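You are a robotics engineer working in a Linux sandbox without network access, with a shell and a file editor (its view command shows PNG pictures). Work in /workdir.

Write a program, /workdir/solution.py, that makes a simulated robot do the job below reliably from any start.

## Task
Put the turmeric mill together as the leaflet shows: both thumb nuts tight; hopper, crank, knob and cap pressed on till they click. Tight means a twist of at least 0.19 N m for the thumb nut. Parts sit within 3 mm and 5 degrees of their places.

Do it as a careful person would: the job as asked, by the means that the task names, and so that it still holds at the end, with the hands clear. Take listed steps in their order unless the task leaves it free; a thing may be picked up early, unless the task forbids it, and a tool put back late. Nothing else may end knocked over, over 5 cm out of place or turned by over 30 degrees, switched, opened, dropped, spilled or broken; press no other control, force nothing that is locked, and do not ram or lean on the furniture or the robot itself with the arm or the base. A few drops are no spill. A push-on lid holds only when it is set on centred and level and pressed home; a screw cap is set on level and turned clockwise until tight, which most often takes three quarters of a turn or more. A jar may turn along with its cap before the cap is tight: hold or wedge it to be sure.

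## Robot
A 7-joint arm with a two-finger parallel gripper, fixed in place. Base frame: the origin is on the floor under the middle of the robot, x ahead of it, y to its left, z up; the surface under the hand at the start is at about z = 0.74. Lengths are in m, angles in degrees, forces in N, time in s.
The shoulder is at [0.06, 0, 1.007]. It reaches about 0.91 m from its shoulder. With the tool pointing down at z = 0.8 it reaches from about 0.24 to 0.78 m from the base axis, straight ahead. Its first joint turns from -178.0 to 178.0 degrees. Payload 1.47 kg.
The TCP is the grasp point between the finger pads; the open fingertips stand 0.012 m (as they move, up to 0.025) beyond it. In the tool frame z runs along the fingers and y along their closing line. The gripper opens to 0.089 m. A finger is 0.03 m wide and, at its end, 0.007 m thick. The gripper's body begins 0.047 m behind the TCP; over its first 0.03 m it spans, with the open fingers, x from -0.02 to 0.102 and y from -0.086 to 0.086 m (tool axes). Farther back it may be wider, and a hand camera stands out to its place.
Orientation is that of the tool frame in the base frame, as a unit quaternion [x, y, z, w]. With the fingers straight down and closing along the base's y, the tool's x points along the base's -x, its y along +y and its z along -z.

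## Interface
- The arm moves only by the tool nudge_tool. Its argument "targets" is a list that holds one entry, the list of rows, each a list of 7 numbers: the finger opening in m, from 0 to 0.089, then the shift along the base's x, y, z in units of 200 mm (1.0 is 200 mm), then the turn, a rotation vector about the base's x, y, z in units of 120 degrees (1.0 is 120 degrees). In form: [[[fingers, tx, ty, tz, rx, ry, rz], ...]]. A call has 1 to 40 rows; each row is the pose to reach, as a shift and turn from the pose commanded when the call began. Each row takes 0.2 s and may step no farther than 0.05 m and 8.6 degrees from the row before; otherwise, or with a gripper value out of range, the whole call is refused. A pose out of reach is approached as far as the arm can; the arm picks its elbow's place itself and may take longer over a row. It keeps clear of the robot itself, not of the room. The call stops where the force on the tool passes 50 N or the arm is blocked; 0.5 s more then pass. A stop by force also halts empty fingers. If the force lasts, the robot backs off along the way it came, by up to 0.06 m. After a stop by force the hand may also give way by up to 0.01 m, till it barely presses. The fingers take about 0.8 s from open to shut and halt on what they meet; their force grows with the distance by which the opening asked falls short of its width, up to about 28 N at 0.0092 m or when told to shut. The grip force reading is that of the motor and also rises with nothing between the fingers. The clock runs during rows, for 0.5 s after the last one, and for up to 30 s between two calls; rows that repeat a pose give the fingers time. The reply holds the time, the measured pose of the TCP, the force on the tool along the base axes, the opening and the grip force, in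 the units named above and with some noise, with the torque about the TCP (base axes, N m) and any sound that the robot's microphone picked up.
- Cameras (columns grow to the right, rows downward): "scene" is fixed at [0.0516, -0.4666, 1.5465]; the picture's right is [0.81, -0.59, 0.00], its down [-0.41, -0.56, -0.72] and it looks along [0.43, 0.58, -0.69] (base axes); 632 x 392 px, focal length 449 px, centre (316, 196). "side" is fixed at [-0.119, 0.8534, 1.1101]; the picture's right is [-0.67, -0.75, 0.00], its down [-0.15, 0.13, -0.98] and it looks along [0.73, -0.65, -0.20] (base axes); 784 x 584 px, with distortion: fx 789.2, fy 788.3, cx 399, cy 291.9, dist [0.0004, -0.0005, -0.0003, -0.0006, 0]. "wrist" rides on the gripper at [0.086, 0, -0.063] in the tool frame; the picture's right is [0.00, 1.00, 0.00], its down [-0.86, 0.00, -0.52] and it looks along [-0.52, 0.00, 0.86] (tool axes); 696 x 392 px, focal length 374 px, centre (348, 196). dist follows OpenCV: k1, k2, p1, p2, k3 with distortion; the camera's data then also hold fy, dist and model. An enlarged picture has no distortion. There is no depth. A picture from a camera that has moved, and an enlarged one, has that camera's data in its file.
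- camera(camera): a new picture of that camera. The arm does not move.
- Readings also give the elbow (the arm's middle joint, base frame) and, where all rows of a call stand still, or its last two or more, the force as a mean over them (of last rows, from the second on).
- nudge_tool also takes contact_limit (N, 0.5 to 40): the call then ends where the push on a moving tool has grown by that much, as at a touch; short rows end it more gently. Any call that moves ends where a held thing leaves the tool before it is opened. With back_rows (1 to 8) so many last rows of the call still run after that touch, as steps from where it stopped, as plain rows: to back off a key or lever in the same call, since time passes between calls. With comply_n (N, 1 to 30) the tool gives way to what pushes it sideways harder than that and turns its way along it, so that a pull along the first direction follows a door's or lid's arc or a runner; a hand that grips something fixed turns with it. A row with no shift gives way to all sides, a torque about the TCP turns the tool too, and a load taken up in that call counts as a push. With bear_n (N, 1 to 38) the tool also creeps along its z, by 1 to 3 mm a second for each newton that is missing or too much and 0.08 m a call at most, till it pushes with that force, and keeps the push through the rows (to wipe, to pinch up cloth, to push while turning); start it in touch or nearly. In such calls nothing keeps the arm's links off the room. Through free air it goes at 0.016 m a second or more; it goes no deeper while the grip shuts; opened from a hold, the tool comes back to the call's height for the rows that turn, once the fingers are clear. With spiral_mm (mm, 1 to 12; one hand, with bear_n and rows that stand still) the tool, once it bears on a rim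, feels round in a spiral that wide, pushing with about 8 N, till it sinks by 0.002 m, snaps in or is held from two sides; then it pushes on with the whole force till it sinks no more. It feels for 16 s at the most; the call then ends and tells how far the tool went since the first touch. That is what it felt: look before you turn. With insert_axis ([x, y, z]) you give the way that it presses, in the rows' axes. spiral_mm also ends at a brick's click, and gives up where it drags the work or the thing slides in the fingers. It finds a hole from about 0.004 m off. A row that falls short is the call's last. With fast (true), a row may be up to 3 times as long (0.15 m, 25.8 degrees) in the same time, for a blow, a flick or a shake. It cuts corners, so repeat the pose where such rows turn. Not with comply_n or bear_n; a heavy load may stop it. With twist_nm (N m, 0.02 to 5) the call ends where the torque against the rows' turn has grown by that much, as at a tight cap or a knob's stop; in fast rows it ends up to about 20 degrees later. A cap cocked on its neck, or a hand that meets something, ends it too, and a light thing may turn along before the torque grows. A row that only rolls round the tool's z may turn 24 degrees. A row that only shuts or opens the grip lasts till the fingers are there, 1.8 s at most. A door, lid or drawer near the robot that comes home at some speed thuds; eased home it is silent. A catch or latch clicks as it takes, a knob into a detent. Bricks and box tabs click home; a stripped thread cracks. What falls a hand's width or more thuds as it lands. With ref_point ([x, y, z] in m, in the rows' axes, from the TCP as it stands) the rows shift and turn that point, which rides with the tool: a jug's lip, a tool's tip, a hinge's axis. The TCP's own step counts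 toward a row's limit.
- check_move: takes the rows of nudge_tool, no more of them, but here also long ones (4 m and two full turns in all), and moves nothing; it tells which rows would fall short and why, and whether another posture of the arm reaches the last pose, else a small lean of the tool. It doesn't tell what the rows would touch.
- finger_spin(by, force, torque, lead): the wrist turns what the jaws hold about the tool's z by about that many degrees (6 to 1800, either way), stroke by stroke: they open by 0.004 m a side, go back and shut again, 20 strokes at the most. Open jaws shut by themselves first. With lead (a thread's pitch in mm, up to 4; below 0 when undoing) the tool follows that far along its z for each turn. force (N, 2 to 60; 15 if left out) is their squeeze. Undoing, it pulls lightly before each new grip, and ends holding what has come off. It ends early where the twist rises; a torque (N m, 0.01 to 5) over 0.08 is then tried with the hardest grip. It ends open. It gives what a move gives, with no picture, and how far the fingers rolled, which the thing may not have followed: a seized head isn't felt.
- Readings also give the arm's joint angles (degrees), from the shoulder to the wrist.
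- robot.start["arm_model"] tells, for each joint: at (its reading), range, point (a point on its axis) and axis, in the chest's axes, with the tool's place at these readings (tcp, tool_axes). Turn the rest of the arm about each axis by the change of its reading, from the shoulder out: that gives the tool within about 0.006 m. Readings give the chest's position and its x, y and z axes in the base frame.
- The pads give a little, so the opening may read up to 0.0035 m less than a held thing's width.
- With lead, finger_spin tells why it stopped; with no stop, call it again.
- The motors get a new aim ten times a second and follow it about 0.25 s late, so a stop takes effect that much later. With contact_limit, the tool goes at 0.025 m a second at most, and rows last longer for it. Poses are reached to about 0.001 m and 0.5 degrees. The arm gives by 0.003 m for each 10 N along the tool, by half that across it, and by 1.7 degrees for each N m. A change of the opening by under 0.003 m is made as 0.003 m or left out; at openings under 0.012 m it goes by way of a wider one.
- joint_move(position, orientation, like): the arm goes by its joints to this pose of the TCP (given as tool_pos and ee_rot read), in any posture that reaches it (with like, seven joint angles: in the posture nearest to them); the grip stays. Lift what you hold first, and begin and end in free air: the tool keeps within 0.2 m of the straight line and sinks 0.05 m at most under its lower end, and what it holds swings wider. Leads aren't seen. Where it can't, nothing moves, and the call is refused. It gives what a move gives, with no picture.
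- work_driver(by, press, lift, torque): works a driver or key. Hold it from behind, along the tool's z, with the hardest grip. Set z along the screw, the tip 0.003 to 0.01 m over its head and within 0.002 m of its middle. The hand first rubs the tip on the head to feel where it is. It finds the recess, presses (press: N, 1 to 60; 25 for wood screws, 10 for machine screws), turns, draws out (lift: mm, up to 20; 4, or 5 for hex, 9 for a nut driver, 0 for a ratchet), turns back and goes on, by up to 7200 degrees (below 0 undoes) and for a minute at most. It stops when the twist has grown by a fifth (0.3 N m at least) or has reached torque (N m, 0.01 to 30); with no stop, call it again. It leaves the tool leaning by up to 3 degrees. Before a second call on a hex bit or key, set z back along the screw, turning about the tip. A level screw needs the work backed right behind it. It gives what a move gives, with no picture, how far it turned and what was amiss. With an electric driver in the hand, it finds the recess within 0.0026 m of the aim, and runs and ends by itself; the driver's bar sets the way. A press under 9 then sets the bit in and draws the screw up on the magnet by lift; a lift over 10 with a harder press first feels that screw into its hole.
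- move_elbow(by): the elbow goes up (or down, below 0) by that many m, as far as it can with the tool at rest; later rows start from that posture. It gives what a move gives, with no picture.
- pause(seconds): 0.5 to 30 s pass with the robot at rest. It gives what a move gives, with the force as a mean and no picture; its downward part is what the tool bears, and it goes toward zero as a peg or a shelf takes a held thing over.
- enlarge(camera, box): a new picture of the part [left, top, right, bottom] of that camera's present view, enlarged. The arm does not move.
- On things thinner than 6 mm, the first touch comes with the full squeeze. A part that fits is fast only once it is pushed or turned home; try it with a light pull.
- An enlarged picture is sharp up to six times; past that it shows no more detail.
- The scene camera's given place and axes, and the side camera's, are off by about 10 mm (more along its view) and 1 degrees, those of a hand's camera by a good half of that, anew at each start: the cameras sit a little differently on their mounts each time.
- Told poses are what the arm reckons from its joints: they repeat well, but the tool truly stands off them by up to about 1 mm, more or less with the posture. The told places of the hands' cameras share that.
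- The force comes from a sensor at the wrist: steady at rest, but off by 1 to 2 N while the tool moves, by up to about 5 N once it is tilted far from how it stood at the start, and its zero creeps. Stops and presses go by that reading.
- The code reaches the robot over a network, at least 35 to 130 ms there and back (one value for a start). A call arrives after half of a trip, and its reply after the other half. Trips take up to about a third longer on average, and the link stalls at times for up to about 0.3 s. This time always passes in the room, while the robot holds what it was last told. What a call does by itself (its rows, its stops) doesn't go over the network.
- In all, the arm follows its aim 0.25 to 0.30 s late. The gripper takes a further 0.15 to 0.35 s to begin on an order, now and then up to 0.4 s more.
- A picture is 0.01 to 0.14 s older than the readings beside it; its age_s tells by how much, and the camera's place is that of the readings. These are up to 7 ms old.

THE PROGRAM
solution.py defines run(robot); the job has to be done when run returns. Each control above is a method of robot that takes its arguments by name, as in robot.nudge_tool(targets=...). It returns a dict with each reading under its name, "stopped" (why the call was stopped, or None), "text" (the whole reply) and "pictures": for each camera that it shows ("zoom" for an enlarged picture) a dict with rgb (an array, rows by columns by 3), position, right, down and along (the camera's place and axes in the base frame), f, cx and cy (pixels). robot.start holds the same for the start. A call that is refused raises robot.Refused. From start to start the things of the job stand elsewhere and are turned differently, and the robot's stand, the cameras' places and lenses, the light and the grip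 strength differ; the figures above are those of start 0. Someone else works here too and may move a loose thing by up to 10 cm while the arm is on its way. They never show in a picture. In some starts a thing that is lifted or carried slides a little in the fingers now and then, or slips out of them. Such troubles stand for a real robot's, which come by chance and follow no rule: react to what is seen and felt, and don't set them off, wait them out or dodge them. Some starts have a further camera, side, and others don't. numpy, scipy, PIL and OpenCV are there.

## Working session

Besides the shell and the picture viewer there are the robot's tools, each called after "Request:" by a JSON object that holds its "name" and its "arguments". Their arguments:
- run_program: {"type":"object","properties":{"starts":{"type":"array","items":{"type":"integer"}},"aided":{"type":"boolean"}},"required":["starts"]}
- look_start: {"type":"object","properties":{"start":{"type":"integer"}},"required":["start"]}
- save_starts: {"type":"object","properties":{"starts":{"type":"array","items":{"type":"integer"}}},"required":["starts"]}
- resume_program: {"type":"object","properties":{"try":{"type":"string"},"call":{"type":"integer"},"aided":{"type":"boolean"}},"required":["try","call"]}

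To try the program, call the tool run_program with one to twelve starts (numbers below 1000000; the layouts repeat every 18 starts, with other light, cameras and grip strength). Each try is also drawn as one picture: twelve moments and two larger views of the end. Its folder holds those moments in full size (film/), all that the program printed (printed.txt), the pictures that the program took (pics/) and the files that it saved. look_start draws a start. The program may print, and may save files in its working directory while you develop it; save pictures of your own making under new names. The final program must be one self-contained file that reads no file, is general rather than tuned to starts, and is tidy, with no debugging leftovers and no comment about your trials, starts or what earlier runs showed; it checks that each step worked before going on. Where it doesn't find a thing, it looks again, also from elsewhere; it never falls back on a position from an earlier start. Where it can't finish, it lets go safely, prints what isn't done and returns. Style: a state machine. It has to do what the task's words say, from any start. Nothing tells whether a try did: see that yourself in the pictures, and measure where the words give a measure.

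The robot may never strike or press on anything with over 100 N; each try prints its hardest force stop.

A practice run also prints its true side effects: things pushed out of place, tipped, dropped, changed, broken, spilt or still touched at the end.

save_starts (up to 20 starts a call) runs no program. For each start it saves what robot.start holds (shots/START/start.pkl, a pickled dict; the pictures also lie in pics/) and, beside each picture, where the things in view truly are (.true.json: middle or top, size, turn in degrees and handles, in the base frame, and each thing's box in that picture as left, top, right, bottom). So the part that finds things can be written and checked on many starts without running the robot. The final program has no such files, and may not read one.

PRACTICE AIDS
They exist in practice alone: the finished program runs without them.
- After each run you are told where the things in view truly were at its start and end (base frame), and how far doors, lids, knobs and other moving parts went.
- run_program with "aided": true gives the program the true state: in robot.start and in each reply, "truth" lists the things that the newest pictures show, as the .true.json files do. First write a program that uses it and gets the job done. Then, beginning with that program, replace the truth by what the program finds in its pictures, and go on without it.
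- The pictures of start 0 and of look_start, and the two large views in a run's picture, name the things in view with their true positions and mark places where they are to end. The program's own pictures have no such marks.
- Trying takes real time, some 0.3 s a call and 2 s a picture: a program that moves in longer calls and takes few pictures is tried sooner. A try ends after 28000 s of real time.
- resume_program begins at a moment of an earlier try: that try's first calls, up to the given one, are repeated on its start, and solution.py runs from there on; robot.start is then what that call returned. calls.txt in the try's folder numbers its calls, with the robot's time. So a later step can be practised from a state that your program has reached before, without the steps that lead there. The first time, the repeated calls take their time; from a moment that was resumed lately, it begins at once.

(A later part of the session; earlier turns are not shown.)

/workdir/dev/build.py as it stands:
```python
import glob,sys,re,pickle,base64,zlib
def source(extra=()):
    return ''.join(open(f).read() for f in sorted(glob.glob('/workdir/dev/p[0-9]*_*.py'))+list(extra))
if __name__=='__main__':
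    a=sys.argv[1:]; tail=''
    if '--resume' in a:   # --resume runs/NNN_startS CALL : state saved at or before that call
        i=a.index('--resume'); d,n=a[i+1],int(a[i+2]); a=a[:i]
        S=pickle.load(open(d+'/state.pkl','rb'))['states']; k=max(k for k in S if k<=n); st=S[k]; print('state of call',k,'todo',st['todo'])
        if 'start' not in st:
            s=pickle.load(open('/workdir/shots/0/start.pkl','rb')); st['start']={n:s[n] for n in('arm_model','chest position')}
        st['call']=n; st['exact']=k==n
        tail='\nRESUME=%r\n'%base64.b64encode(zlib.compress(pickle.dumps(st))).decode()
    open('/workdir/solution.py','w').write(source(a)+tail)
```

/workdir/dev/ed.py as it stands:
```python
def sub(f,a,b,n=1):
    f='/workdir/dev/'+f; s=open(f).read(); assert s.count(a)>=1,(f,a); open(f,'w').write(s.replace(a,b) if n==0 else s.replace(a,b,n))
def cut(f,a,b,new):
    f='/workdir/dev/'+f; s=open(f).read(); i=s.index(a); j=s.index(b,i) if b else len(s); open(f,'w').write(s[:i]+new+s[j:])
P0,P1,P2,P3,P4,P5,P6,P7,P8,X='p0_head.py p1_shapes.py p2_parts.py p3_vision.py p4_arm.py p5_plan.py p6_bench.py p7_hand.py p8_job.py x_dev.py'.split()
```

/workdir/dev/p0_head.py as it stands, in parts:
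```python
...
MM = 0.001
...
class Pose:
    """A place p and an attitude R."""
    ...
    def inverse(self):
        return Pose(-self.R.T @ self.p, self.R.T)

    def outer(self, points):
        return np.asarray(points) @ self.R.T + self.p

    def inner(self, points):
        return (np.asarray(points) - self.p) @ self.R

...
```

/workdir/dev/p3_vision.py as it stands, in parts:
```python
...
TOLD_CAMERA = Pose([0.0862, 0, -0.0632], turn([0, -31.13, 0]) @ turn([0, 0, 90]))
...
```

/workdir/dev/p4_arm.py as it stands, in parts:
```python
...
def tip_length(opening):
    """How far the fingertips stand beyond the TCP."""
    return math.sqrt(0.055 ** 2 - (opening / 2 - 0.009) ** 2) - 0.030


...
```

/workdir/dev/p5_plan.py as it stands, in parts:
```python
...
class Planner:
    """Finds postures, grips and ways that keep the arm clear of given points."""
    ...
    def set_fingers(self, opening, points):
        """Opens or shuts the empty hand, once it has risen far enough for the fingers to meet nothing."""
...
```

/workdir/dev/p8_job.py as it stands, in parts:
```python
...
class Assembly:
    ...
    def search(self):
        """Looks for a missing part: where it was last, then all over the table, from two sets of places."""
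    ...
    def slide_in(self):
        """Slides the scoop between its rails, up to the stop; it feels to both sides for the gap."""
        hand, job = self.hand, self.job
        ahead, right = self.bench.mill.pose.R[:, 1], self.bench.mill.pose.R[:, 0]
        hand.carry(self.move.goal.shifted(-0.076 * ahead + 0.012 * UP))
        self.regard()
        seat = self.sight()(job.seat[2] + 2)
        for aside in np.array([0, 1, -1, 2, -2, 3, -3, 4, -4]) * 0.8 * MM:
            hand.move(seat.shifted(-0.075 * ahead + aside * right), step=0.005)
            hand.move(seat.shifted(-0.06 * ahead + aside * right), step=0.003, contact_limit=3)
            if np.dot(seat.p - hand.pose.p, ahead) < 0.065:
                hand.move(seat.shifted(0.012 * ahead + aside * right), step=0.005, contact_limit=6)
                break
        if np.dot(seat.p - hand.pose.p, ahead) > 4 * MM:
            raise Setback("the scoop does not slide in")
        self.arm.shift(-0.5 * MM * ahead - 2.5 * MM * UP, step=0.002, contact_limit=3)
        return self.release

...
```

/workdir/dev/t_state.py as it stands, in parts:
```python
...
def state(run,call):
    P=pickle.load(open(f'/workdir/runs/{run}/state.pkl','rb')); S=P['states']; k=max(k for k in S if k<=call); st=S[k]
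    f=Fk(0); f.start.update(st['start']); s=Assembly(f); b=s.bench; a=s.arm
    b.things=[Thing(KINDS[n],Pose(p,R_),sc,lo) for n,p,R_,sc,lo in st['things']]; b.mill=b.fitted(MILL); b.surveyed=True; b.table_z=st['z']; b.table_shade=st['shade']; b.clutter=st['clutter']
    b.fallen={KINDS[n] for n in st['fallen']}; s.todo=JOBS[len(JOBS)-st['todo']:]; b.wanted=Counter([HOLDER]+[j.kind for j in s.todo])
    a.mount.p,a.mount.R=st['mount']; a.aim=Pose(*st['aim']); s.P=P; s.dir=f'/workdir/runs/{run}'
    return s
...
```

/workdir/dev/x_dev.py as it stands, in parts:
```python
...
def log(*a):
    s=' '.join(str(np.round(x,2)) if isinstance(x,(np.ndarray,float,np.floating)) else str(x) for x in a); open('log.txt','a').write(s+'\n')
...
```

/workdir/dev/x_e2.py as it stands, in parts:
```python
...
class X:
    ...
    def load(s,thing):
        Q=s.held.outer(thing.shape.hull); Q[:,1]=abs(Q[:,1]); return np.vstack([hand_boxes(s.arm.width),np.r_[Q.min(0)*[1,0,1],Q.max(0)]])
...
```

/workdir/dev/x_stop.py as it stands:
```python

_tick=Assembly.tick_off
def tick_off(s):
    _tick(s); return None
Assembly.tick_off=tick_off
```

```bash
cd /workdir && python3 - <<'EOF'
exec(open('/workdir/dev/ed.py').read())
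sub(P8,'for aside in np.array([0, 1, -1, 2, -2, 3, -3, 4, -4]) * 0.8 * MM:','for aside in np.r_[0:2:0.4, 0:-3:-0.4, 2:3:0.4] * MM:')
EOF
python3 dev/build.py dev/x_dev.py dev/x_stop.py --resume runs/039_start41 221
```

```text
state of call 207 todo 9
```

```bash
cd /workdir && python3 dev/build.py dev/x_dev.py dev/x_stop.py --resume runs/039_start41 207
```

```text
state of call 207 todo 9
```

Request:
{"name": "resume_program", "arguments": {"try": "039_start41", "call": 207}}

```text
start 41: the program ran to its end; ended at 391 s after 41 calls; force stops 0; side effects: none; picture: runs/040_start41/film.png
truly, at the start (base frame, m): catch scoop middle [0.556, 0.185, 0.757], turned 114.0 degrees; six-sided ring burr middle [0.435, 0.008, 0.757], turned 66.0 degrees; mill spindle middle [0.554, 0.32, 0.808], turned -78.0 degrees; brass spacer middle [0.694, 0.202, 0.746], turned -8.0 degrees; cone burr middle [0.705, 0.285, 0.753], turned 64.0 degrees; feed auger middle [0.702, 0.073, 0.75], turned 151.0 degrees; bearing bridge middle [0.498, -0.247, 0.745], turned 65.0 degrees; flanged bush middle [0.506, 0.061, 0.749], turned 40.0 degrees; fineness ring middle [0.625, -0.113, 0.745], turned -65.0 degrees; brass hopper middle [0.767, -0.393, 0.762], turned -8.0 degrees; thumb nut middle [0.697, 0.15, 0.747], turned 142.0 degrees; thumb nut middle [0.709, -0.006, 0.747], turned -170.0 degrees; mill crank middle [0.773, -0.003, 0.752], turned 84.0 degrees; crank knob middle [0.642, -0.347, 0.753], turned -106.0 degrees; red spindle cap middle [0.691, -0.256, 0.747], turned 122.0 degrees; spindle holder middle [0.553, 0.32, 0.755], turned -78.0 degrees
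truly, at the end (base frame, m): catch scoop middle [0.598, 0.025, 0.767], turned -90.0 degrees; six-sided ring burr middle [0.618, 0.025, 0.819], turned 150.0 degrees; mill spindle middle [0.618, 0.025, 0.86], turned -18.0 degrees; brass spacer middle [0.618, 0.025, 0.814], turned 16.0 degrees; cone burr middle [0.619, 0.025, 0.833], turned 98.0 degrees; feed auger middle [0.618, 0.025, 0.857], turned -108.0 degrees; bearing bridge middle [0.498, -0.247, 0.745], turned 65.0 degrees; flanged bush middle [0.427, 0.099, 0.749], turned 25.0 degrees; fineness ring middle [0.625, -0.113, 0.745], turned -65.0 degrees; brass hopper middle [0.618, 0.025, 0.842], turned 128.0 degrees; thumb nut middle [0.697, 0.15, 0.747], turned 142.0 degrees; thumb nut middle [0.709, -0.006, 0.747], turned -170.0 degrees; mill crank middle [0.773, -0.003, 0.752], turned 84.0 degrees; crank knob middle [0.642, -0.347, 0.753], turned -106.0 degrees; red spindle cap middle [0.691, -0.256, 0.747], turned 122.0 degrees; spindle holder middle [0.553, 0.32, 0.755], turned -78.0 degrees
```

```bash
cd /workdir && cut -c1-150 runs/040_start41/log.txt | head -14; sed -n '14,32p' runs/040_start41/calls.txt | paste -sd'|'; python3 - <<'EOF'
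import pickle,numpy as np,re,glob,sys
sys.path.insert(0,'dev'); import build
exec(build.source())
# where the fingertips stood in the view before the hopper's press, in the mill's axes
for d in sorted(glob.glob('runs/039_*'))+['runs/040_start41']:
    S=pickle.load(open(d+'/state.pkl','rb')); L=open(d+'/log.txt').read()
    n=int(re.search(r'press hopper #(\d+)',L)[1]); v=[v for v in S['views'] if v[0]<=n][-1]
    st=S['states'][max(k for k in S['states'] if k<=n)]; m=Pose(*[t for t in st['things'] if t[0]=='mill'][0][1:3])
    tool=Pose(v[1],v[2])@TOLD_CAMERA.inverse()
    print(d[5:],(m.inner(tool.outer([0,0,tip_length(0)]))/MM).round(1),end='; ')
EOF
python3 dev/build.py dev/x_dev.py dev/x_stop.py --resume runs/039_start45 72
```

```text
== pick hopper #208 t 325.2 [0.477, -0.417, 0.74] tilt 0 lean 0 cost 0.42 seat
  found [-0.18  0.16 -0.33] [0. 0. 0.] 0.7 s001
   #215 nudge_ 5 t 334.1 [ 442.1 -143.1   38.8] F [ 0.  -0.4 -0.1] w 88.8  
  lower_in hopper #217 t 337.1
  route 1 37 z 93 cpu 0.13
  inhand [ 1.06 -0.27 -0.  ] [ 0.  -0.2  0. ] 0.61  [ -1.3  -0.3 198.3] s002
  sight [  0.    -0.15 184.78] [0.73] s003
   #222 nudge_ 6 t 352.6 [ 0.2 -0.4 87.3] F [-0.1 -0.7 -0.6] w 74.0  
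  measure hopper 1 [ 1.59 -0.21  0.  ] [-0.5 -0.  -0. ] 0.79 s004
  measure hopper 2 [ 0.7  -0.01  1.07] [ 0.  0. -0.] 0.64 s005
  press hopper #230 t 363.7
   #236 nudge_ 3 t 374.9 [  0.3 -37.  124.7] F [-0.1 -0.7 -0.1] w 0.0  
   #237 nudge_ t 376.6 [  0.1 -36.7 123.2] F [-2.1 -0.1  7. ] w 0.0  
   #238 nudge_ t 377.8 [  0.2 -36.5 123.1] F [-5.5 -0.7 11. ] w 0.0  
14 18.3 s joint_move|15 20.1 s nudge_tool|16 20.2 s camera|17 21.8 s joint_move|18 22.9 s nudge_tool|19 22.9 s camera|20 29.0 s joint_move|21 30.0 s nudge_tool|22 30.1 s camera|23 32.1 s joint_move|24 33.1 s nudge_tool|25 33.2 s camera|26 36.3 s joint_move|27 37.3 s nudge_tool|28 37.4 s camera|29 40.4 s joint_move|30 41.4 s nudge_tool|31 41.5 s camera|32 43.5 s joint_move
039_start34 [  4.9   1.2 191.5]; 039_start35 [  5.4  -1.1 190.6]; 039_start36 [ -0.    0.7 194.1]; 039_start37 [  4.4   2.4 189.7]; 039_start38 [  2.1   1.4 193.2]; 039_start39 [ -1.1   4.5 188. ]; 039_start40 [  4.9   3.8 190.4]; 039_start41 [  6.3   0.6 180.6]; 039_start42 [  2.8   2.6 194.1]; 039_start43 [ -6.8  -4.1 197.6]; 039_start44 [ -0.7   2.5 205. ]; 039_start45 [-4.000e+00 -1.000e-01  2.056e+02]; 040_start41 [-6.800e+00 -1.000e-01  1.809e+02]; state of call 72 todo 14
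```

Request:
{"name": "resume_program", "arguments": {"try": "039_start45", "call": 72}}

```text
start 45: the program ran to its end; ended at 168 s after 28 calls; force stops 0; side effects: none; picture: runs/041_start45/film.png
truly, at the start (base frame, m): catch scoop middle [0.531, 0.39, 0.757], turned 42.0 degrees; six-sided ring burr middle [0.579, 0.568, 0.757], turned 111.0 degrees; mill spindle middle [0.691, 0.378, 0.808], turned -63.0 degrees; brass spacer middle [0.494, 0.296, 0.746], turned 11.0 degrees; cone burr middle [0.486, 0.209, 0.753], turned 86.0 degrees; feed auger middle [0.67, 0.172, 0.75], turned 172.0 degrees; bearing bridge middle [0.759, -0.136, 0.745], turned -100.0 degrees; flanged bush middle [0.554, -0.127, 0.749], turned 70.0 degrees; fineness ring middle [0.391, 0.073, 0.745], turned 73.0 degrees; brass hopper middle [0.724, -0.323, 0.762], turned -177.0 degrees; thumb nut middle [0.707, 0.093, 0.747], turned -123.0 degrees; thumb nut middle [0.657, -0.147, 0.747], turned 94.0 degrees; mill crank middle [0.484, 0.109, 0.752], turned 137.0 degrees; crank knob middle [0.599, -0.348, 0.753], turned -11.0 degrees; red spindle cap middle [0.575, -0.277, 0.747], turned 39.0 degrees
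truly, at the end (base frame, m): catch scoop middle [0.598, 0.075, 0.767], turned -90.0 degrees; six-sided ring burr middle [0.618, 0.075, 0.819], turned 149.0 degrees; mill spindle middle [0.691, 0.378, 0.808], turned -63.0 degrees; brass spacer middle [0.494, 0.296, 0.746], turned 11.0 degrees; cone burr middle [0.486, 0.209, 0.753], turned 86.0 degrees; feed auger middle [0.67, 0.172, 0.75], turned 172.0 degrees; bearing bridge middle [0.759, -0.136, 0.745], turned -100.0 degrees; flanged bush middle [0.554, -0.127, 0.749], turned 70.0 degrees; fineness ring middle [0.391, 0.073, 0.745], turned 73.0 degrees; brass hopper middle [0.724, -0.323, 0.762], turned -177.0 degrees; thumb nut middle [0.707, 0.093, 0.747], turned -123.0 degrees; thumb nut middle [0.657, -0.147, 0.747], turned 94.0 degrees; mill crank middle [0.436, -0.06, 0.752], turned 149.0 degrees; crank knob middle [0.599, -0.348, 0.753], turned -11.0 degrees; red spindle cap middle [0.575, -0.277, 0.747], turned 39.0 degrees; spindle holder middle [0.691, 0.378, 0.755], turned -63.0 degrees
```

```bash
cd /workdir && sed -n '/slide_in/,$p' runs/041_start45/log.txt | cut -c1-110; python3 dev/build.py dev/x_dev.py
```

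```text
  slide_in scoop #83 t 138.2
  route 2 23 z 96 cpu 0.07
  inhand [ 0.33 -0.32  0.09] [-0.   0.2 -0. ] 0.6  [ -0.2 -74.8  21.9] s002
  sight [-0.34  0.56  9.83] [0.95] s003
   #88 nudge_ 3 t 148.1 [ -0.8 -67.4  11.5] F [-1.   0.  -0.4] w 14.0 stopped in row 5: the force on the tool 
   #90 nudge_ 3 t 151.1 [  0.8 -67.4  11.7] F [-0.9  0.1 -0.2] w 14.0 stopped in row 5: the force on the tool 
   #92 nudge_ 3 t 154.4 [ -0.4 -59.2  11.6] F [-0.2  0.  -0.5] w 14.0  
   #93 nudge_ 6 t 158.1 [-0.1  2.9 11.7] F [-1.4 -0.2 -0.2] w 14.0 stopped in row 15: the force on the tool ch
   #94 nudge_ 3 t 159.5 [-0.2  2.9 10.1] F [-0.2  0.3  0.2] w 14.0 stopped in row 3: the force on the tool cha
  measure scoop 1 [-0.45 -0.19  0.  ] [-0.  -0.1  0.1] 0.87 s004
END t 167.9 cpu 4.19 todo 13
```

Request:
{"name": "run_program", "arguments": {"starts": [46,47,48,49,50,51,52,53,54,55,56,57]}}

```text
start 46: the program ran to its end; ended at 1021 s after 474 calls; force stops 0; side effects: none; picture: runs/042_start46/film.png
truly, at the start (base frame, m): catch scoop middle [0.554, 0.329, 0.757], turned 78.0 degrees; six-sided ring burr middle [0.436, 0.009, 0.757], turned 116.0 degrees; mill spindle middle [0.589, 0.109, 0.808], turned -82.0 degrees; brass spacer middle [0.529, 0.179, 0.746], turned 2.0 degrees; cone burr middle [0.683, 0.124, 0.753], turned 117.0 degrees; feed auger middle [0.664, 0.202, 0.75], turned 67.0 degrees; bearing bridge middle [0.4, -0.411, 0.745], turned 103.0 degrees; flanged bush middle [0.71, -0.168, 0.749], turned -165.0 degrees; fineness ring middle [0.511, -0.263, 0.745], turned -166.0 degrees; brass hopper middle [0.64, -0.446, 0.762], turned -155.0 degrees; thumb nut middle [0.794, -0.27, 0.747], turned -30.0 degrees; thumb nut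 middle [0.796, -0.073, 0.747], turned -128.0 degrees; mill crank middle [0.415, -0.138, 0.752], turned 81.0 degrees; crank knob middle [0.561, -0.153, 0.753], turned -5.0 degrees; red spindle cap middle [0.728, 0.015, 0.747], turned 5.0 degrees; spindle holder middle [0.589, 0.109, 0.755], turned -82.0 degrees
truly, at the end (base frame, m): catch scoop middle [0.598, -0.025, 0.767], turned -90.0 degrees; six-sided ring burr middle [0.618, -0.025, 0.819], turned 29.0 degrees; mill spindle middle [0.618, -0.025, 0.861], turned 173.0 degrees; brass spacer middle [0.618, -0.025, 0.814], turned -77.0 degrees; cone burr middle [0.618, -0.025, 0.833], turned 22.0 degrees; feed auger middle [0.618, -0.025, 0.857], turned -36.0 degrees; bearing bridge middle [0.618, -0.025, 0.879], turned 90.0 degrees; flanged bush middle [0.618, -0.025, 0.884], turned 121.0 degrees; fineness ring middle [0.618, -0.025, 0.898], turned 136.0 degrees; brass hopper middle [0.618, -0.025, 0.842], turned 161.0 degrees; thumb nut middle [0.618, -0.075, 0.891], turned -130.0 degrees; thumb nut middle [0.618, 0.025, 0.891], turned -79.0 degrees; mill crank middle [0.618, -0.057, 0.916], turned -90.0 degrees; crank knob middle [0.618, -0.092, 0.931], turned -165.0 degrees; red spindle cap middle [0.618, -0.026, 0.924], turned -116.0 degrees; spindle holder middle [0.589, 0.109, 0.755], turned -82.0 degrees
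The mill is put together.

start 47: the program ran to its end; ended at 1273 s after 617 calls; force stops 0; side effects: none; picture: runs/042_start47/film.png
truly, at the start (base frame, m): catch scoop middle [0.537, 0.351, 0.757], turned -49.0 degrees; six-sided ring burr middle [0.371, 0.237, 0.757], turned -47.0 degrees; mill spindle middle [0.671, 0.305, 0.808], turned -57.0 degrees; brass spacer middle [0.694, 0.465, 0.746], turned -133.0 degrees; cone burr middle [0.431, 0.252, 0.753], turned 117.0 degrees; feed auger middle [0.777, 0.181, 0.75], turned 109.0 degrees; bearing bridge middle [0.48, -0.238, 0.745], turned 153.0 degrees; flanged bush middle [0.445, -0.006, 0.749], turned 96.0 degrees; fineness ring middle [0.543, -0.367, 0.745], turned 61.0 degrees; brass hopper middle [0.655, -0.118, 0.762], turned 44.0 degrees; thumb nut middle [0.78, -0.18, 0.747], turned -119.0 degrees; thumb nut middle [0.514, -0.005, 0.747], turned -176.0 degrees; mill crank middle [0.478, 0.047, 0.752], turned -8.0 degrees; crank knob middle [0.492, -0.065, 0.753], turned -151.0 degrees; red spindle cap middle [0.67, -0.264, 0.747], turned 79.0 degrees
truly, at the end (base frame, m): catch scoop middle [0.598, 0.075, 0.767], turned -90.0 degrees; six-sided ring burr middle [0.618, 0.075, 0.819], turned -30.0 degrees; mill spindle middle [0.618, 0.074, 0.861], turned 3.0 degrees; brass spacer middle [0.618, 0.075, 0.814], turned -77.0 degrees; cone burr middle [0.618, 0.075, 0.833], turned 176.0 degrees; feed auger middle [0.618, 0.074, 0.857], turned 160.0 degrees; bearing bridge middle [0.618, 0.075, 0.879], turned -90.0 degrees; flanged bush middle [0.619, 0.074, 0.884], turned -180.0 degrees; fineness ring middle [0.619, 0.074, 0.898], turned -164.0 degrees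; brass hopper middle [0.618, 0.075, 0.842], turned 148.0 degrees; thumb nut middle [0.618, 0.125, 0.891], turned -49.0 degrees; thumb nut middle [0.618, 0.025, 0.891], turned -32.0 degrees; mill crank middle [0.619, 0.042, 0.916], turned -90.0 degrees; crank knob middle [0.619, 0.008, 0.931], turned 166.0 degrees; red spindle cap middle [0.619, 0.074, 0.924], turned -161.0 degrees
! 1024 knob the arm was stopped on its way (stopped in row 22: the held thing left
! 1060 knob the arm was stopped on its way (stopped in row 8: the held thing left 
! 1098 knob the knob slipped out of the fingers
The mill is put together.

start 48: the program ran to its end; ended at 1240 s after 611 calls; force stops 0; side effects: none; picture: runs/042_start48/film.png
truly, at the start (base frame, m): catch scoop middle [0.469, 0.484, 0.757], turned -49.0 degrees; six-sided ring burr middle [0.684, 0.387, 0.757], turned 37.0 degrees; mill spindle middle [0.687, 0.285, 0.808], turned -74.0 degrees; brass spacer middle [0.482, 0.34, 0.746], turned -81.0 degrees; cone burr middle [0.71, 0.131, 0.753], turned -74.0 degrees; feed auger middle [0.562, 0.447, 0.75], turned -42.0 degrees; bearing bridge middle [0.46, 0.074, 0.745], turned -42.0 degrees; flanged bush middle [0.537, -0.031, 0.749], turned 121.0 degrees; fineness ring middle [0.478, -0.136, 0.745], turned -23.0 degrees; brass hopper middle [0.766, 0.048, 0.762], turned -103.0 degrees; thumb nut middle [0.538, 0.232, 0.747], turned 66.0 degrees; thumb nut middle [0.555, -0.127, 0.747], turned 41.0 degrees; mill crank middle [0.674, -0.174, 0.752], turned 24.0 degrees; crank knob middle [0.785, -0.064, 0.753], turned -56.0 degrees; red spindle cap middle [0.759, -0.142, 0.747], turned 153.0 degrees; lemon scent wick middle [0.538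, -0.4, 0.758], turned -90.0 degrees
truly, at the end (base frame, m): catch scoop middle [0.598, 0.125, 0.767], turned -90.0 degrees; six-sided ring burr middle [0.618, 0.125, 0.819], turned 90.0 degrees; mill spindle middle [0.618, 0.124, 0.861], turned -14.0 degrees; brass spacer middle [0.618, 0.125, 0.814], turned -24.0 degrees; cone burr middle [0.618, 0.125, 0.833], turned 49.0 degrees; feed auger middle [0.618, 0.124, 0.857], turned -88.0 degrees; bearing bridge middle [0.619, 0.125, 0.879], turned 90.0 degrees; flanged bush middle [0.619, 0.124, 0.884], turned -145.0 degrees; fineness ring middle [0.619, 0.124, 0.898], turned 86.0 degrees; brass hopper middle [0.618, 0.125, 0.842], turned -27.0 degrees; thumb nut middle [0.618, 0.175, 0.891], turned 104.0 degrees; thumb nut middle [0.618, 0.075, 0.891], turned 130.0 degrees; mill crank middle [0.618, 0.092, 0.916], turned -90.0 degrees; crank knob middle [0.618, 0.058, 0.931], turned 83.0 degrees; red spindle cap middle [0.618, 0.124, 0.924], turned -117.0 degrees; spindle holder middle [0.687, 0.285, 0.755], turned -74.0 degrees
! 82 ring burr the ring burr slipped out of the fingers
! 330 auger the arm was stopped on its way (stopped in row 27: the held thing left
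! 1112 knob the arm was stopped on its way (stopped in row 12: the held thing left
The mill is put together.

start 49: the program ran to its end; ended at 1098 s after 510 calls; force stops 0; side effects: none; picture: runs/042_start49/film.png
truly, at the start (base frame, m): catch scoop middle [0.585, 0.337, 0.757], turned -94.0 degrees; six-sided ring burr middle [0.437, 0.397, 0.757], turned 160.0 degrees; mill spindle middle [0.73, 0.274, 0.808], turned -85.0 degrees; brass spacer middle [0.652, 0.164, 0.746], turned -45.0 degrees; cone burr middle [0.699, 0.368, 0.753], turned 112.0 degrees; feed auger middle [0.565, 0.024, 0.75], turned 8.0 degrees; bearing bridge middle [0.634, -0.306, 0.745], turned 118.0 degrees; flanged bush middle [0.797, -0.015, 0.749], turned 155.0 degrees; fineness ring middle [0.847, -0.171, 0.745], turned -110.0 degrees; brass hopper middle [0.494, -0.098, 0.762], turned 15.0 degrees; thumb nut middle [0.784, 0.07, 0.747], turned 125.0 degrees; thumb nut middle [0.582, -0.099, 0.747], turned 48.0 degrees; mill crank middle [0.668, -0.127, 0.752], turned 78.0 degrees; crank knob middle [0.622, -0.426, 0.753], turned -10.0 degrees; red spindle cap middle [0.422, -0.218, 0.747], turned -74.0 degrees
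truly, at the end (base frame, m): catch scoop middle [0.648, 0.025, 0.767], turned -90.0 degrees; six-sided ring burr middle [0.668, 0.024, 0.819], turned 150.0 degrees; mill spindle middle [0.668, 0.025, 0.861], turned -11.0 degrees; brass spacer middle [0.668, 0.025, 0.814], turned 0.0 degrees; cone burr middle [0.668, 0.025, 0.833], turned 163.0 degrees; feed auger middle [0.668, 0.025, 0.857], turned 80.0 degrees; bearing bridge middle [0.668, 0.025, 0.879], turned -90.0 degrees; flanged bush middle [0.668, 0.025, 0.884], turned -91.0 degrees; fineness ring middle [0.668, 0.024, 0.898], turned 5.0 degrees; brass hopper middle [0.668, 0.025, 0.842], turned 120.0 degrees; thumb nut middle [0.668, -0.025, 0.891], turned 151.0 degrees; thumb nut middle [0.668, 0.075, 0.891], turned 131.0 degrees; mill crank middle [0.668, -0.008, 0.916], turned -90.0 degrees; crank knob middle [0.668, -0.042, 0.931], turned 1.0 degrees; red spindle cap middle [0.668, 0.024, 0.924], turned 45.0 degrees
! 649 thumb nut the arm was stopped on its way (stopped in row 10: the held thing left
The mill is put together.

start 50: the program ran to its end; ended at 922 s after 439 calls; force stops 0; side effects: none; picture: runs/042_start50/film.png
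truly, at the start (base frame, m): catch scoop middle [0.49, 0.404, 0.757], turned -176.0 degrees; six-sided ring burr middle [0.451, 0.249, 0.757], turned -149.0 degrees; mill spindle middle [0.681, 0.439, 0.808], turned -84.0 degrees; brass spacer middle [0.595, 0.41, 0.746], turned 53.0 degrees; cone burr middle [0.715, 0.28, 0.753], turned 13.0 degrees; feed auger middle [0.53, 0.299, 0.75], turned 3.0 degrees; bearing bridge middle [0.721, -0.313, 0.745], turned 51.0 degrees; flanged bush middle [0.532, 0.073, 0.749], turned 12.0 degrees; fineness ring middle [0.464, -0.004, 0.745], turned 31.0 degrees; brass hopper middle [0.531, -0.161, 0.762], turned -52.0 degrees; thumb nut middle [0.723, 0.09, 0.747], turned -20.0 degrees; thumb nut middle [0.41, 0.099, 0.747], turned -69.0 degrees; mill crank middle [0.757, -0.031, 0.752], turned 84.0 degrees; crank knob middle [0.665, -0.038, 0.753], turned 91.0 degrees; red spindle cap middle [0.462, -0.282, 0.747], turned 153.0 degrees; lemon scent wick middle [0.538, -0.4, 0.758], turned -90.0 degrees
truly, at the end (base frame, m): catch scoop middle [0.598, 0.125, 0.767], turned -90.0 degrees; six-sided ring burr middle [0.618, 0.125, 0.819], turned -150.0 degrees; mill spindle middle [0.618, 0.125, 0.861], turned -24.0 degrees; brass spacer middle [0.618, 0.125, 0.814], turned 110.0 degrees; feed auger middle [0.618, 0.125, 0.857], turned 71.0 degrees; bearing bridge middle [0.618, 0.126, 0.879], turned 90.0 degrees; flanged bush middle [0.618, 0.125, 0.884], turned 22.0 degrees; fineness ring middle [0.618, 0.125, 0.898], turned 121.0 degrees; brass hopper middle [0.618, 0.125, 0.842], turned 50.0 degrees; thumb nut middle [0.618, 0.175, 0.891], turned 71.0 degrees; thumb nut middle [0.618, 0.075, 0.891], turned -11.0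 degrees; mill crank middle [0.618, 0.093, 0.916], turned -91.0 degrees; crank knob middle [0.618, 0.059, 0.932], turned -121.0 degrees; red spindle cap middle [0.618, 0.125, 0.924], turned -87.0 degrees
The mill is put together.

start 51: the program ran to its end; ended at 1001 s after 467 calls; force stops 0; side effects: none; picture: runs/042_start51/film.png
truly, at the start (base frame, m): catch scoop middle [0.679, 0.02, 0.757], turned 29.0 degrees; six-sided ring burr middle [0.649, 0.367, 0.757], turned -83.0 degrees; mill spindle middle [0.667, 0.481, 0.808], turned -115.0 degrees; brass spacer middle [0.542, 0.453, 0.746], turned 65.0 degrees; cone burr middle [0.72, 0.384, 0.753], turned 72.0 degrees; feed auger middle [0.49, 0.243, 0.75], turned -5.0 degrees; bearing bridge middle [0.498, 0.032, 0.745], turned -168.0 degrees; flanged bush middle [0.549, 0.109, 0.749], turned -80.0 degrees; fineness ring middle [0.574, -0.103, 0.745], turned -115.0 degrees; brass hopper middle [0.775, 0.231, 0.762], turned 89.0 degrees; thumb nut middle [0.566, 0.197, 0.747], turned 81.0 degrees; thumb nut middle [0.516, -0.244, 0.747], turned -87.0 degrees; mill crank middle [0.395, 0.159, 0.752], turned 140.0 degrees; crank knob middle [0.701, -0.15, 0.753], turned -82.0 degrees; red spindle cap middle [0.493, -0.131, 0.747], turned -170.0 degrees
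truly, at the end (base frame, m): catch scoop middle [0.648, 0.175, 0.767], turned -90.0 degrees; six-sided ring burr middle [0.668, 0.175, 0.819], turned -30.0 degrees; mill spindle middle [0.668, 0.175, 0.861], turned -70.0 degrees; brass spacer middle [0.668, 0.175, 0.814], turned 125.0 degrees; cone burr middle [0.668, 0.175, 0.833], turned 129.0 degrees; feed auger middle [0.669, 0.175, 0.857], turned 61.0 degrees; bearing bridge middle [0.669, 0.175, 0.879], turned -90.0 degrees; flanged bush middle [0.669, 0.174, 0.884], turned -71.0 degrees; fineness ring middle [0.669, 0.174, 0.898], turned -14.0 degrees; brass hopper middle [0.668, 0.175, 0.842], turned 160.0 degrees; thumb nut middle [0.668, 0.225, 0.891], turned 104.0 degrees; thumb nut middle [0.668, 0.125, 0.891], turned 0.0 degrees; mill crank middle [0.668, 0.142, 0.916], turned -90.0 degrees; crank knob middle [0.668, 0.108, 0.931], turned -14.0 degrees; red spindle cap middle [0.669, 0.174, 0.924], turned -65.0 degrees
The mill is put together.

start 52: the program ran to its end; ended at 672 s after 407 calls; force stops 0; side effects: none; picture: runs/042_start52/film.png
truly, at the start (base frame, m): catch scoop middle [0.631, 0.24, 0.757], turned 22.0 degrees; six-sided ring burr middle [0.433, 0.081, 0.757], turned -32.0 degrees; mill spindle middle [0.74, 0.285, 0.808], turned -84.0 degrees; brass spacer middle [0.53, 0.308, 0.746], turned 39.0 degrees; cone burr middle [0.701, 0.089, 0.753], turned -105.0 degrees; feed auger middle [0.471, -0.01, 0.75], turned -122.0 degrees; bearing bridge middle [0.532, -0.246, 0.745], turned -53.0 degrees; flanged bush middle [0.494, -0.081, 0.749], turned -18.0 degrees; fineness ring middle [0.76, -0.244, 0.745], turned -171.0 degrees; brass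 hopper middle [0.741, 0.005, 0.762], turned 129.0 degrees; thumb nut middle [0.408, -0.239, 0.747], turned -66.0 degrees; thumb nut middle [0.811, -0.283, 0.747], turned -3.0 degrees; mill crank middle [0.724, -0.463, 0.752], turned 13.0 degrees; crank knob middle [0.631, -0.125, 0.753], turned -59.0 degrees; red spindle cap middle [0.72, -0.141, 0.747], turned -135.0 degrees; lemon scent wick middle [0.538, -0.5, 0.758], turned -90.0 degrees
truly, at the end (base frame, m): catch scoop middle [0.597, 0.025, 0.767], turned -90.0 degrees; six-sided ring burr middle [0.618, 0.025, 0.819], turned 29.0 degrees; mill spindle middle [0.618, 0.025, 0.86], turned -18.0 degrees; brass spacer middle [0.618, 0.025, 0.814], turned 136.0 degrees; cone burr middle [0.618, 0.025, 0.833], turned -1.0 degrees; feed auger middle [0.618, 0.025, 0.857], turned -71.0 degrees; bearing bridge middle [0.742, -0.025, 0.753], turned 105.0 degrees; flanged bush middle [0.494, -0.081, 0.749], turned -18.0 degrees; fineness ring middle [0.76, -0.244, 0.745], turned -171.0 degrees; brass hopper middle [0.618, 0.025, 0.842], turned -140.0 degrees; thumb nut middle [0.408, -0.239, 0.747], turned -66.0 degrees; thumb nut middle [0.811, -0.283, 0.747], turned -3.0 degrees; mill crank middle [0.724, -0.463, 0.752], turned 13.0 degrees; crank knob middle [0.631, -0.125, 0.753], turned -59.0 degrees; red spindle cap middle [0.72, -0.141, 0.747], turned -135.0 degrees; spindle holder middle [0.739, 0.286, 0.755], turned -84.0 degrees
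! 84 ring burr the arm was stopped on its way (stopped in row 6: the held thing left 
! 408 bridge the arm was stopped on its way (stopped in row 29: the held thing left
! 484 bridge what the fingers met is not as wide as the bridge
! 511 bridge what the fingers met is not as wide as the bridge
! 538 bridge what the fingers met is not as wide as the bridge
! 565 bridge what the fingers met is not as wide as the bridge
! 590 bridge what the fingers met is not as wide as the bridge
! 617 bridge what the fingers met is not as wide as the bridge
! 642 bridge what the fingers met is not as wide as the bridge
! 670 bridge what the fingers met is not as wide as the bridge
Stopped: what the fingers met is not as wide as the bridge. Not done: bridge, bush, thumb nut, thumb nut, fineness ring, crank, cap, knob.

start 53: the program ran to its end; ended at 1102 s after 492 calls; force stops 0; side effects: none; picture: runs/042_start53/film.png
truly, at the start (base frame, m): catch scoop middle [0.705, 0.108, 0.757], turned -77.0 degrees; six-sided ring burr middle [0.578, 0.162, 0.757], turned 31.0 degrees; mill spindle middle [0.548, 0.327, 0.808], turned -111.0 degrees; brass spacer middle [0.388, 0.167, 0.746], turned 10.0 degrees; cone burr middle [0.648, 0.206, 0.753], turned 137.0 degrees; feed auger middle [0.497, 0.059, 0.75], turned 131.0 degrees; bearing bridge middle [0.58, -0.251, 0.745], turned -10.0 degrees; flanged bush middle [0.646, -0.374, 0.749], turned 10.0 degrees; fineness ring middle [0.68, -0.158, 0.745], turned -106.0 degrees; brass hopper middle [0.799, -0.087, 0.762], turned -180.0 degrees; thumb nut middle [0.503, 0.142, 0.747], turned 86.0 degrees; thumb nut middle [0.552, -0.063, 0.747], turned 22.0 degrees; mill crank middle [0.771, 0.011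, 0.752], turned 41.0 degrees; crank knob middle [0.457, -0.217, 0.753], turned 134.0 degrees; red spindle cap middle [0.605, -0.083, 0.747], turned 83.0 degrees; spindle holder middle [0.548, 0.327, 0.755], turned -111.0 degrees
truly, at the end (base frame, m): catch scoop middle [0.598, 0.024, 0.767], turned -90.0 degrees; six-sided ring burr middle [0.618, 0.025, 0.819], turned 90.0 degrees; mill spindle middle [0.618, 0.025, 0.861], turned -51.0 degrees; brass spacer middle [0.618, 0.025, 0.814], turned 63.0 degrees; cone burr middle [0.618, 0.025, 0.833], turned -162.0 degrees; feed auger middle [0.618, 0.025, 0.857], turned -121.0 degrees; bearing bridge middle [0.617, 0.024, 0.879], turned 90.0 degrees; flanged bush middle [0.618, 0.024, 0.884], turned 134.0 degrees; fineness ring middle [0.618, 0.024, 0.898], turned 2.0 degrees; brass hopper middle [0.618, 0.025, 0.842], turned -90.0 degrees; thumb nut middle [0.618, 0.075, 0.891], turned 138.0 degrees; thumb nut middle [0.618, -0.025, 0.891], turned -88.0 degrees; mill crank middle [0.618, -0.008, 0.916], turned -90.0 degrees; crank knob middle [0.617, -0.042, 0.931], turned 60.0 degrees; red spindle cap middle [0.618, 0.024, 0.924], turned 37.0 degrees
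The mill is put together.

start 54: the program ran to its end; ended at 1094 s after 507 calls; force stops 0; side effects: none; picture: runs/042_start54/film.png
truly, at the start (base frame, m): catch scoop middle [0.491, 0.313, 0.757], turned 116.0 degrees; six-sided ring burr middle [0.75, 0.221, 0.757], turned 54.0 degrees; mill spindle middle [0.64, 0.37, 0.808], turned -66.0 degrees; brass spacer middle [0.593, 0.512, 0.746], turned -42.0 degrees; cone burr middle [0.622, 0.243, 0.753], turned 93.0 degrees; feed auger middle [0.483, 0.004, 0.75], turned 173.0 degrees; bearing bridge middle [0.388, -0.062, 0.745], turned 84.0 degrees; flanged bush middle [0.431, -0.23, 0.749], turned 44.0 degrees; fineness ring middle [0.58, -0.215, 0.745], turned 170.0 degrees; brass hopper middle [0.799, 0.068, 0.762], turned 54.0 degrees; thumb nut middle [0.707, 0.135, 0.747], turned -96.0 degrees; thumb nut middle [0.569, -0.068, 0.747], turned 69.0 degrees; mill crank middle [0.496, 0.155, 0.752], turned -82.0 degrees; crank knob middle [0.553, 0.019, 0.753], turned -95.0 degrees; red spindle cap middle [0.714, -0.13, 0.747], turned 6.0 degrees
truly, at the end (base frame, m): catch scoop middle [0.598, 0.125, 0.767], turned -90.0 degrees; six-sided ring burr middle [0.618, 0.125, 0.819], turned 90.0 degrees; mill spindle middle [0.618, 0.125, 0.861], turned -9.0 degrees; brass spacer middle [0.618, 0.125, 0.814], turned 10.0 degrees; cone burr middle [0.618, 0.125, 0.833], turned -108.0 degrees; feed auger middle [0.618, 0.124, 0.857], turned -101.0 degrees; bearing bridge middle [0.618, 0.125, 0.879], turned -90.0 degrees; flanged bush middle [0.618, 0.125, 0.884], turned 158.0 degrees; fineness ring middle [0.618, 0.125, 0.898], turned -67.0 degrees; brass hopper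 middle [0.618, 0.125, 0.842], turned 142.0 degrees; thumb nut middle [0.618, 0.075, 0.891], turned -40.0 degrees; thumb nut middle [0.618, 0.175, 0.891], turned 151.0 degrees; mill crank middle [0.618, 0.092, 0.916], turned -90.0 degrees; crank knob middle [0.618, 0.058, 0.931], turned -14.0 degrees; red spindle cap middle [0.618, 0.124, 0.924], turned 110.0 degrees
The mill is put together.

start 55: the program ran to its end; ended at 1048 s after 484 calls; force stops 0; side effects: none; picture: runs/042_start55/film.png
truly, at the start (base frame, m): catch scoop middle [0.43, 0.236, 0.757], turned -81.0 degrees; six-sided ring burr middle [0.526, 0.56, 0.757], turned 14.0 degrees; mill spindle middle [0.681, 0.337, 0.808], turned -74.0 degrees; brass spacer middle [0.537, 0.423, 0.746], turned -18.0 degrees; cone burr middle [0.684, 0.451, 0.753], turned 15.0 degrees; feed auger middle [0.48, 0.407, 0.75], turned -21.0 degrees; bearing bridge middle [0.719, 0.175, 0.745], turned -110.0 degrees; flanged bush middle [0.52, 0.139, 0.749], turned 36.0 degrees; fineness ring middle [0.387, 0.101, 0.745], turned 87.0 degrees; brass hopper middle [0.56, -0.188, 0.762], turned -81.0 degrees; thumb nut middle [0.735, -0.077, 0.747], turned 2.0 degrees; thumb nut middle [0.763, -0.263, 0.747], turned -156.0 degrees; mill crank middle [0.526, -0.089, 0.752], turned 159.0 degrees; crank knob middle [0.438, -0.166, 0.753], turned 24.0 degrees; red spindle cap middle [0.735, -0.032, 0.747], turned -173.0 degrees
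truly, at the end (base frame, m): catch scoop middle [0.598, 0.125, 0.767], turned -90.0 degrees; six-sided ring burr middle [0.618, 0.125, 0.819], turned 31.0 degrees; mill spindle middle [0.618, 0.125, 0.861], turned -14.0 degrees; brass spacer middle [0.618, 0.125, 0.814], turned 39.0 degrees; cone burr middle [0.618, 0.125, 0.833], turned 53.0 degrees; feed auger middle [0.618, 0.125, 0.857], turned 19.0 degrees; bearing bridge middle [0.618, 0.125, 0.879], turned -90.0 degrees; flanged bush middle [0.618, 0.125, 0.884], turned 112.0 degrees; fineness ring middle [0.618, 0.125, 0.898], turned 157.0 degrees; brass hopper middle [0.618, 0.125, 0.842], turned 25.0 degrees; thumb nut middle [0.618, 0.175, 0.891], turned 166.0 degrees; thumb nut middle [0.618, 0.075, 0.891], turned -89.0 degrees; mill crank middle [0.618, 0.093, 0.916], turned -90.0 degrees; crank knob middle [0.618, 0.058, 0.932], turned 180.0 degrees; red spindle cap middle [0.618, 0.124, 0.924], turned -83.0 degrees; spindle holder middle [0.68, 0.337, 0.755], turned -74.0 degrees
The mill is put together.

start 56: the program ran to its end; ended at 1113 s after 549 calls; force stops 0; side effects: none; picture: runs/042_start56/film.png
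truly, at the start (base frame, m): catch scoop middle [0.71, 0.231, 0.757], turned 73.0 degrees; six-sided ring burr middle [0.592, 0.187, 0.757], turned 41.0 degrees; mill spindle middle [0.648, 0.345, 0.808], turned -90.0 degrees; brass spacer middle [0.749, 0.37, 0.746], turned 42.0 degrees; cone burr middle [0.553, 0.371, 0.753], turned 151.0 degrees; feed auger middle [0.532, 0.101, 0.75], turned 14.0 degrees; bearing bridge middle [0.554, -0.328, 0.745], turned -31.0 degrees; flanged bush middle [0.485, 0.107, 0.749], turned -61.0 degrees; fineness ring middle [0.67, -0.352, 0.745], turned 146.0 degrees; brass hopper middle [0.549, -0.164, 0.762], turned -10.0 degrees; thumb nut middle [0.453, -0.241, 0.747], turned -95.0 degrees; thumb nut middle [0.416, 0.033, 0.747], turned 33.0 degrees; mill crank middle [0.672, -0.06, 0.752], turned -61.0 degrees; crank knob middle [0.737, -0.212, 0.753], turned 32.0 degrees; red spindle cap middle [0.531, 0.036, 0.747], turned 0.0 degrees
truly, at the end (base frame, m): catch scoop middle [0.597, 0.075, 0.767], turned -90.0 degrees; six-sided ring burr middle [0.618, 0.075, 0.819], turned -150.0 degrees; mill spindle middle [0.618, 0.074, 0.861], turned -31.0 degrees; brass spacer middle [0.618, 0.075, 0.814], turned 128.0 degrees; cone burr middle [0.618, 0.075, 0.833], turned -161.0 degrees; feed auger middle [0.618, 0.075, 0.857], turned 19.0 degrees; bearing bridge middle [0.618, 0.075, 0.879], turned 90.0 degrees; flanged bush middle [0.618, 0.074, 0.884], turned -10.0 degrees; fineness ring middle [0.618, 0.074, 0.898], turned -88.0 degrees; brass hopper middle [0.618, 0.075, 0.842], turned 95.0 degrees; thumb nut middle [0.618, 0.125, 0.891], turned 12.0 degrees; thumb nut middle [0.618, 0.025, 0.891], turned 102.0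 degrees; mill crank middle [0.618, 0.042, 0.916], turned -91.0 degrees; crank knob middle [0.617, 0.007, 0.931], turned -135.0 degrees; red spindle cap middle [0.619, 0.073, 0.924], turned 103.0 degrees
The mill is put together.

start 57: the program ran to its end; ended at 1035 s after 488 calls; force stops 0; side effects: none; picture: runs/042_start57/film.png
truly, at the start (base frame, m): catch scoop middle [0.534, 0.09, 0.757], turned 178.0 degrees; six-sided ring burr middle [0.67, 0.091, 0.757], turned 92.0 degrees; mill spindle middle [0.561, 0.231, 0.808], turned -107.0 degrees; brass spacer middle [0.65, 0.327, 0.746], turned 138.0 degrees; cone burr middle [0.381, 0.024, 0.753], turned 98.0 degrees; feed auger middle [0.466, 0.325, 0.75], turned 126.0 degrees; bearing bridge middle [0.653, -0.267, 0.745], turned -127.0 degrees; flanged bush middle [0.452, -0.099, 0.749], turned 87.0 degrees; fineness ring middle [0.748, -0.295, 0.745], turned 40.0 degrees; brass hopper middle [0.747, -0.041, 0.762], turned 20.0 degrees; thumb nut middle [0.551, -0.357, 0.747], turned 150.0 degrees; thumb nut middle [0.566, -0.2, 0.747], turned -137.0 degrees; mill crank middle [0.837, -0.308, 0.752], turned 63.0 degrees; crank knob middle [0.52, -0.11, 0.753], turned 169.0 degrees; red spindle cap middle [0.804, -0.239, 0.747], turned -174.0 degrees; spindle holder middle [0.561, 0.231, 0.755], turned -107.0 degrees
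truly, at the end (base frame, m): catch scoop middle [0.597, -0.025, 0.767], turned -90.0 degrees; six-sided ring burr middle [0.618, -0.025, 0.819], turned -31.0 degrees; mill spindle middle [0.618, -0.025, 0.861], turned 132.0 degrees; brass spacer middle [0.618, -0.025, 0.814], turned 24.0 degrees; cone burr middle [0.618, -0.025, 0.833], turned 16.0 degrees; feed auger middle [0.618, -0.025, 0.857], turned -11.0 degrees; bearing bridge middle [0.618, -0.025, 0.879], turned 90.0 degrees; flanged bush middle [0.619, -0.025, 0.884], turned 5.0 degrees; fineness ring middle [0.619, -0.026, 0.898], turned -30.0 degrees; brass hopper middle [0.618, -0.025, 0.842], turned -69.0 degrees; thumb nut middle [0.618, 0.025, 0.891], turned -111.0 degrees; thumb nut middle [0.618, -0.075, 0.891], turned 130.0 degrees; mill crank middle [0.618, -0.057, 0.916], turned -91.0 degrees; crank knob middle [0.618, -0.092, 0.931], turned 90.0 degrees; red spindle cap middle [0.619, -0.026, 0.924], turned 109.0 degrees
The mill is put together.
```

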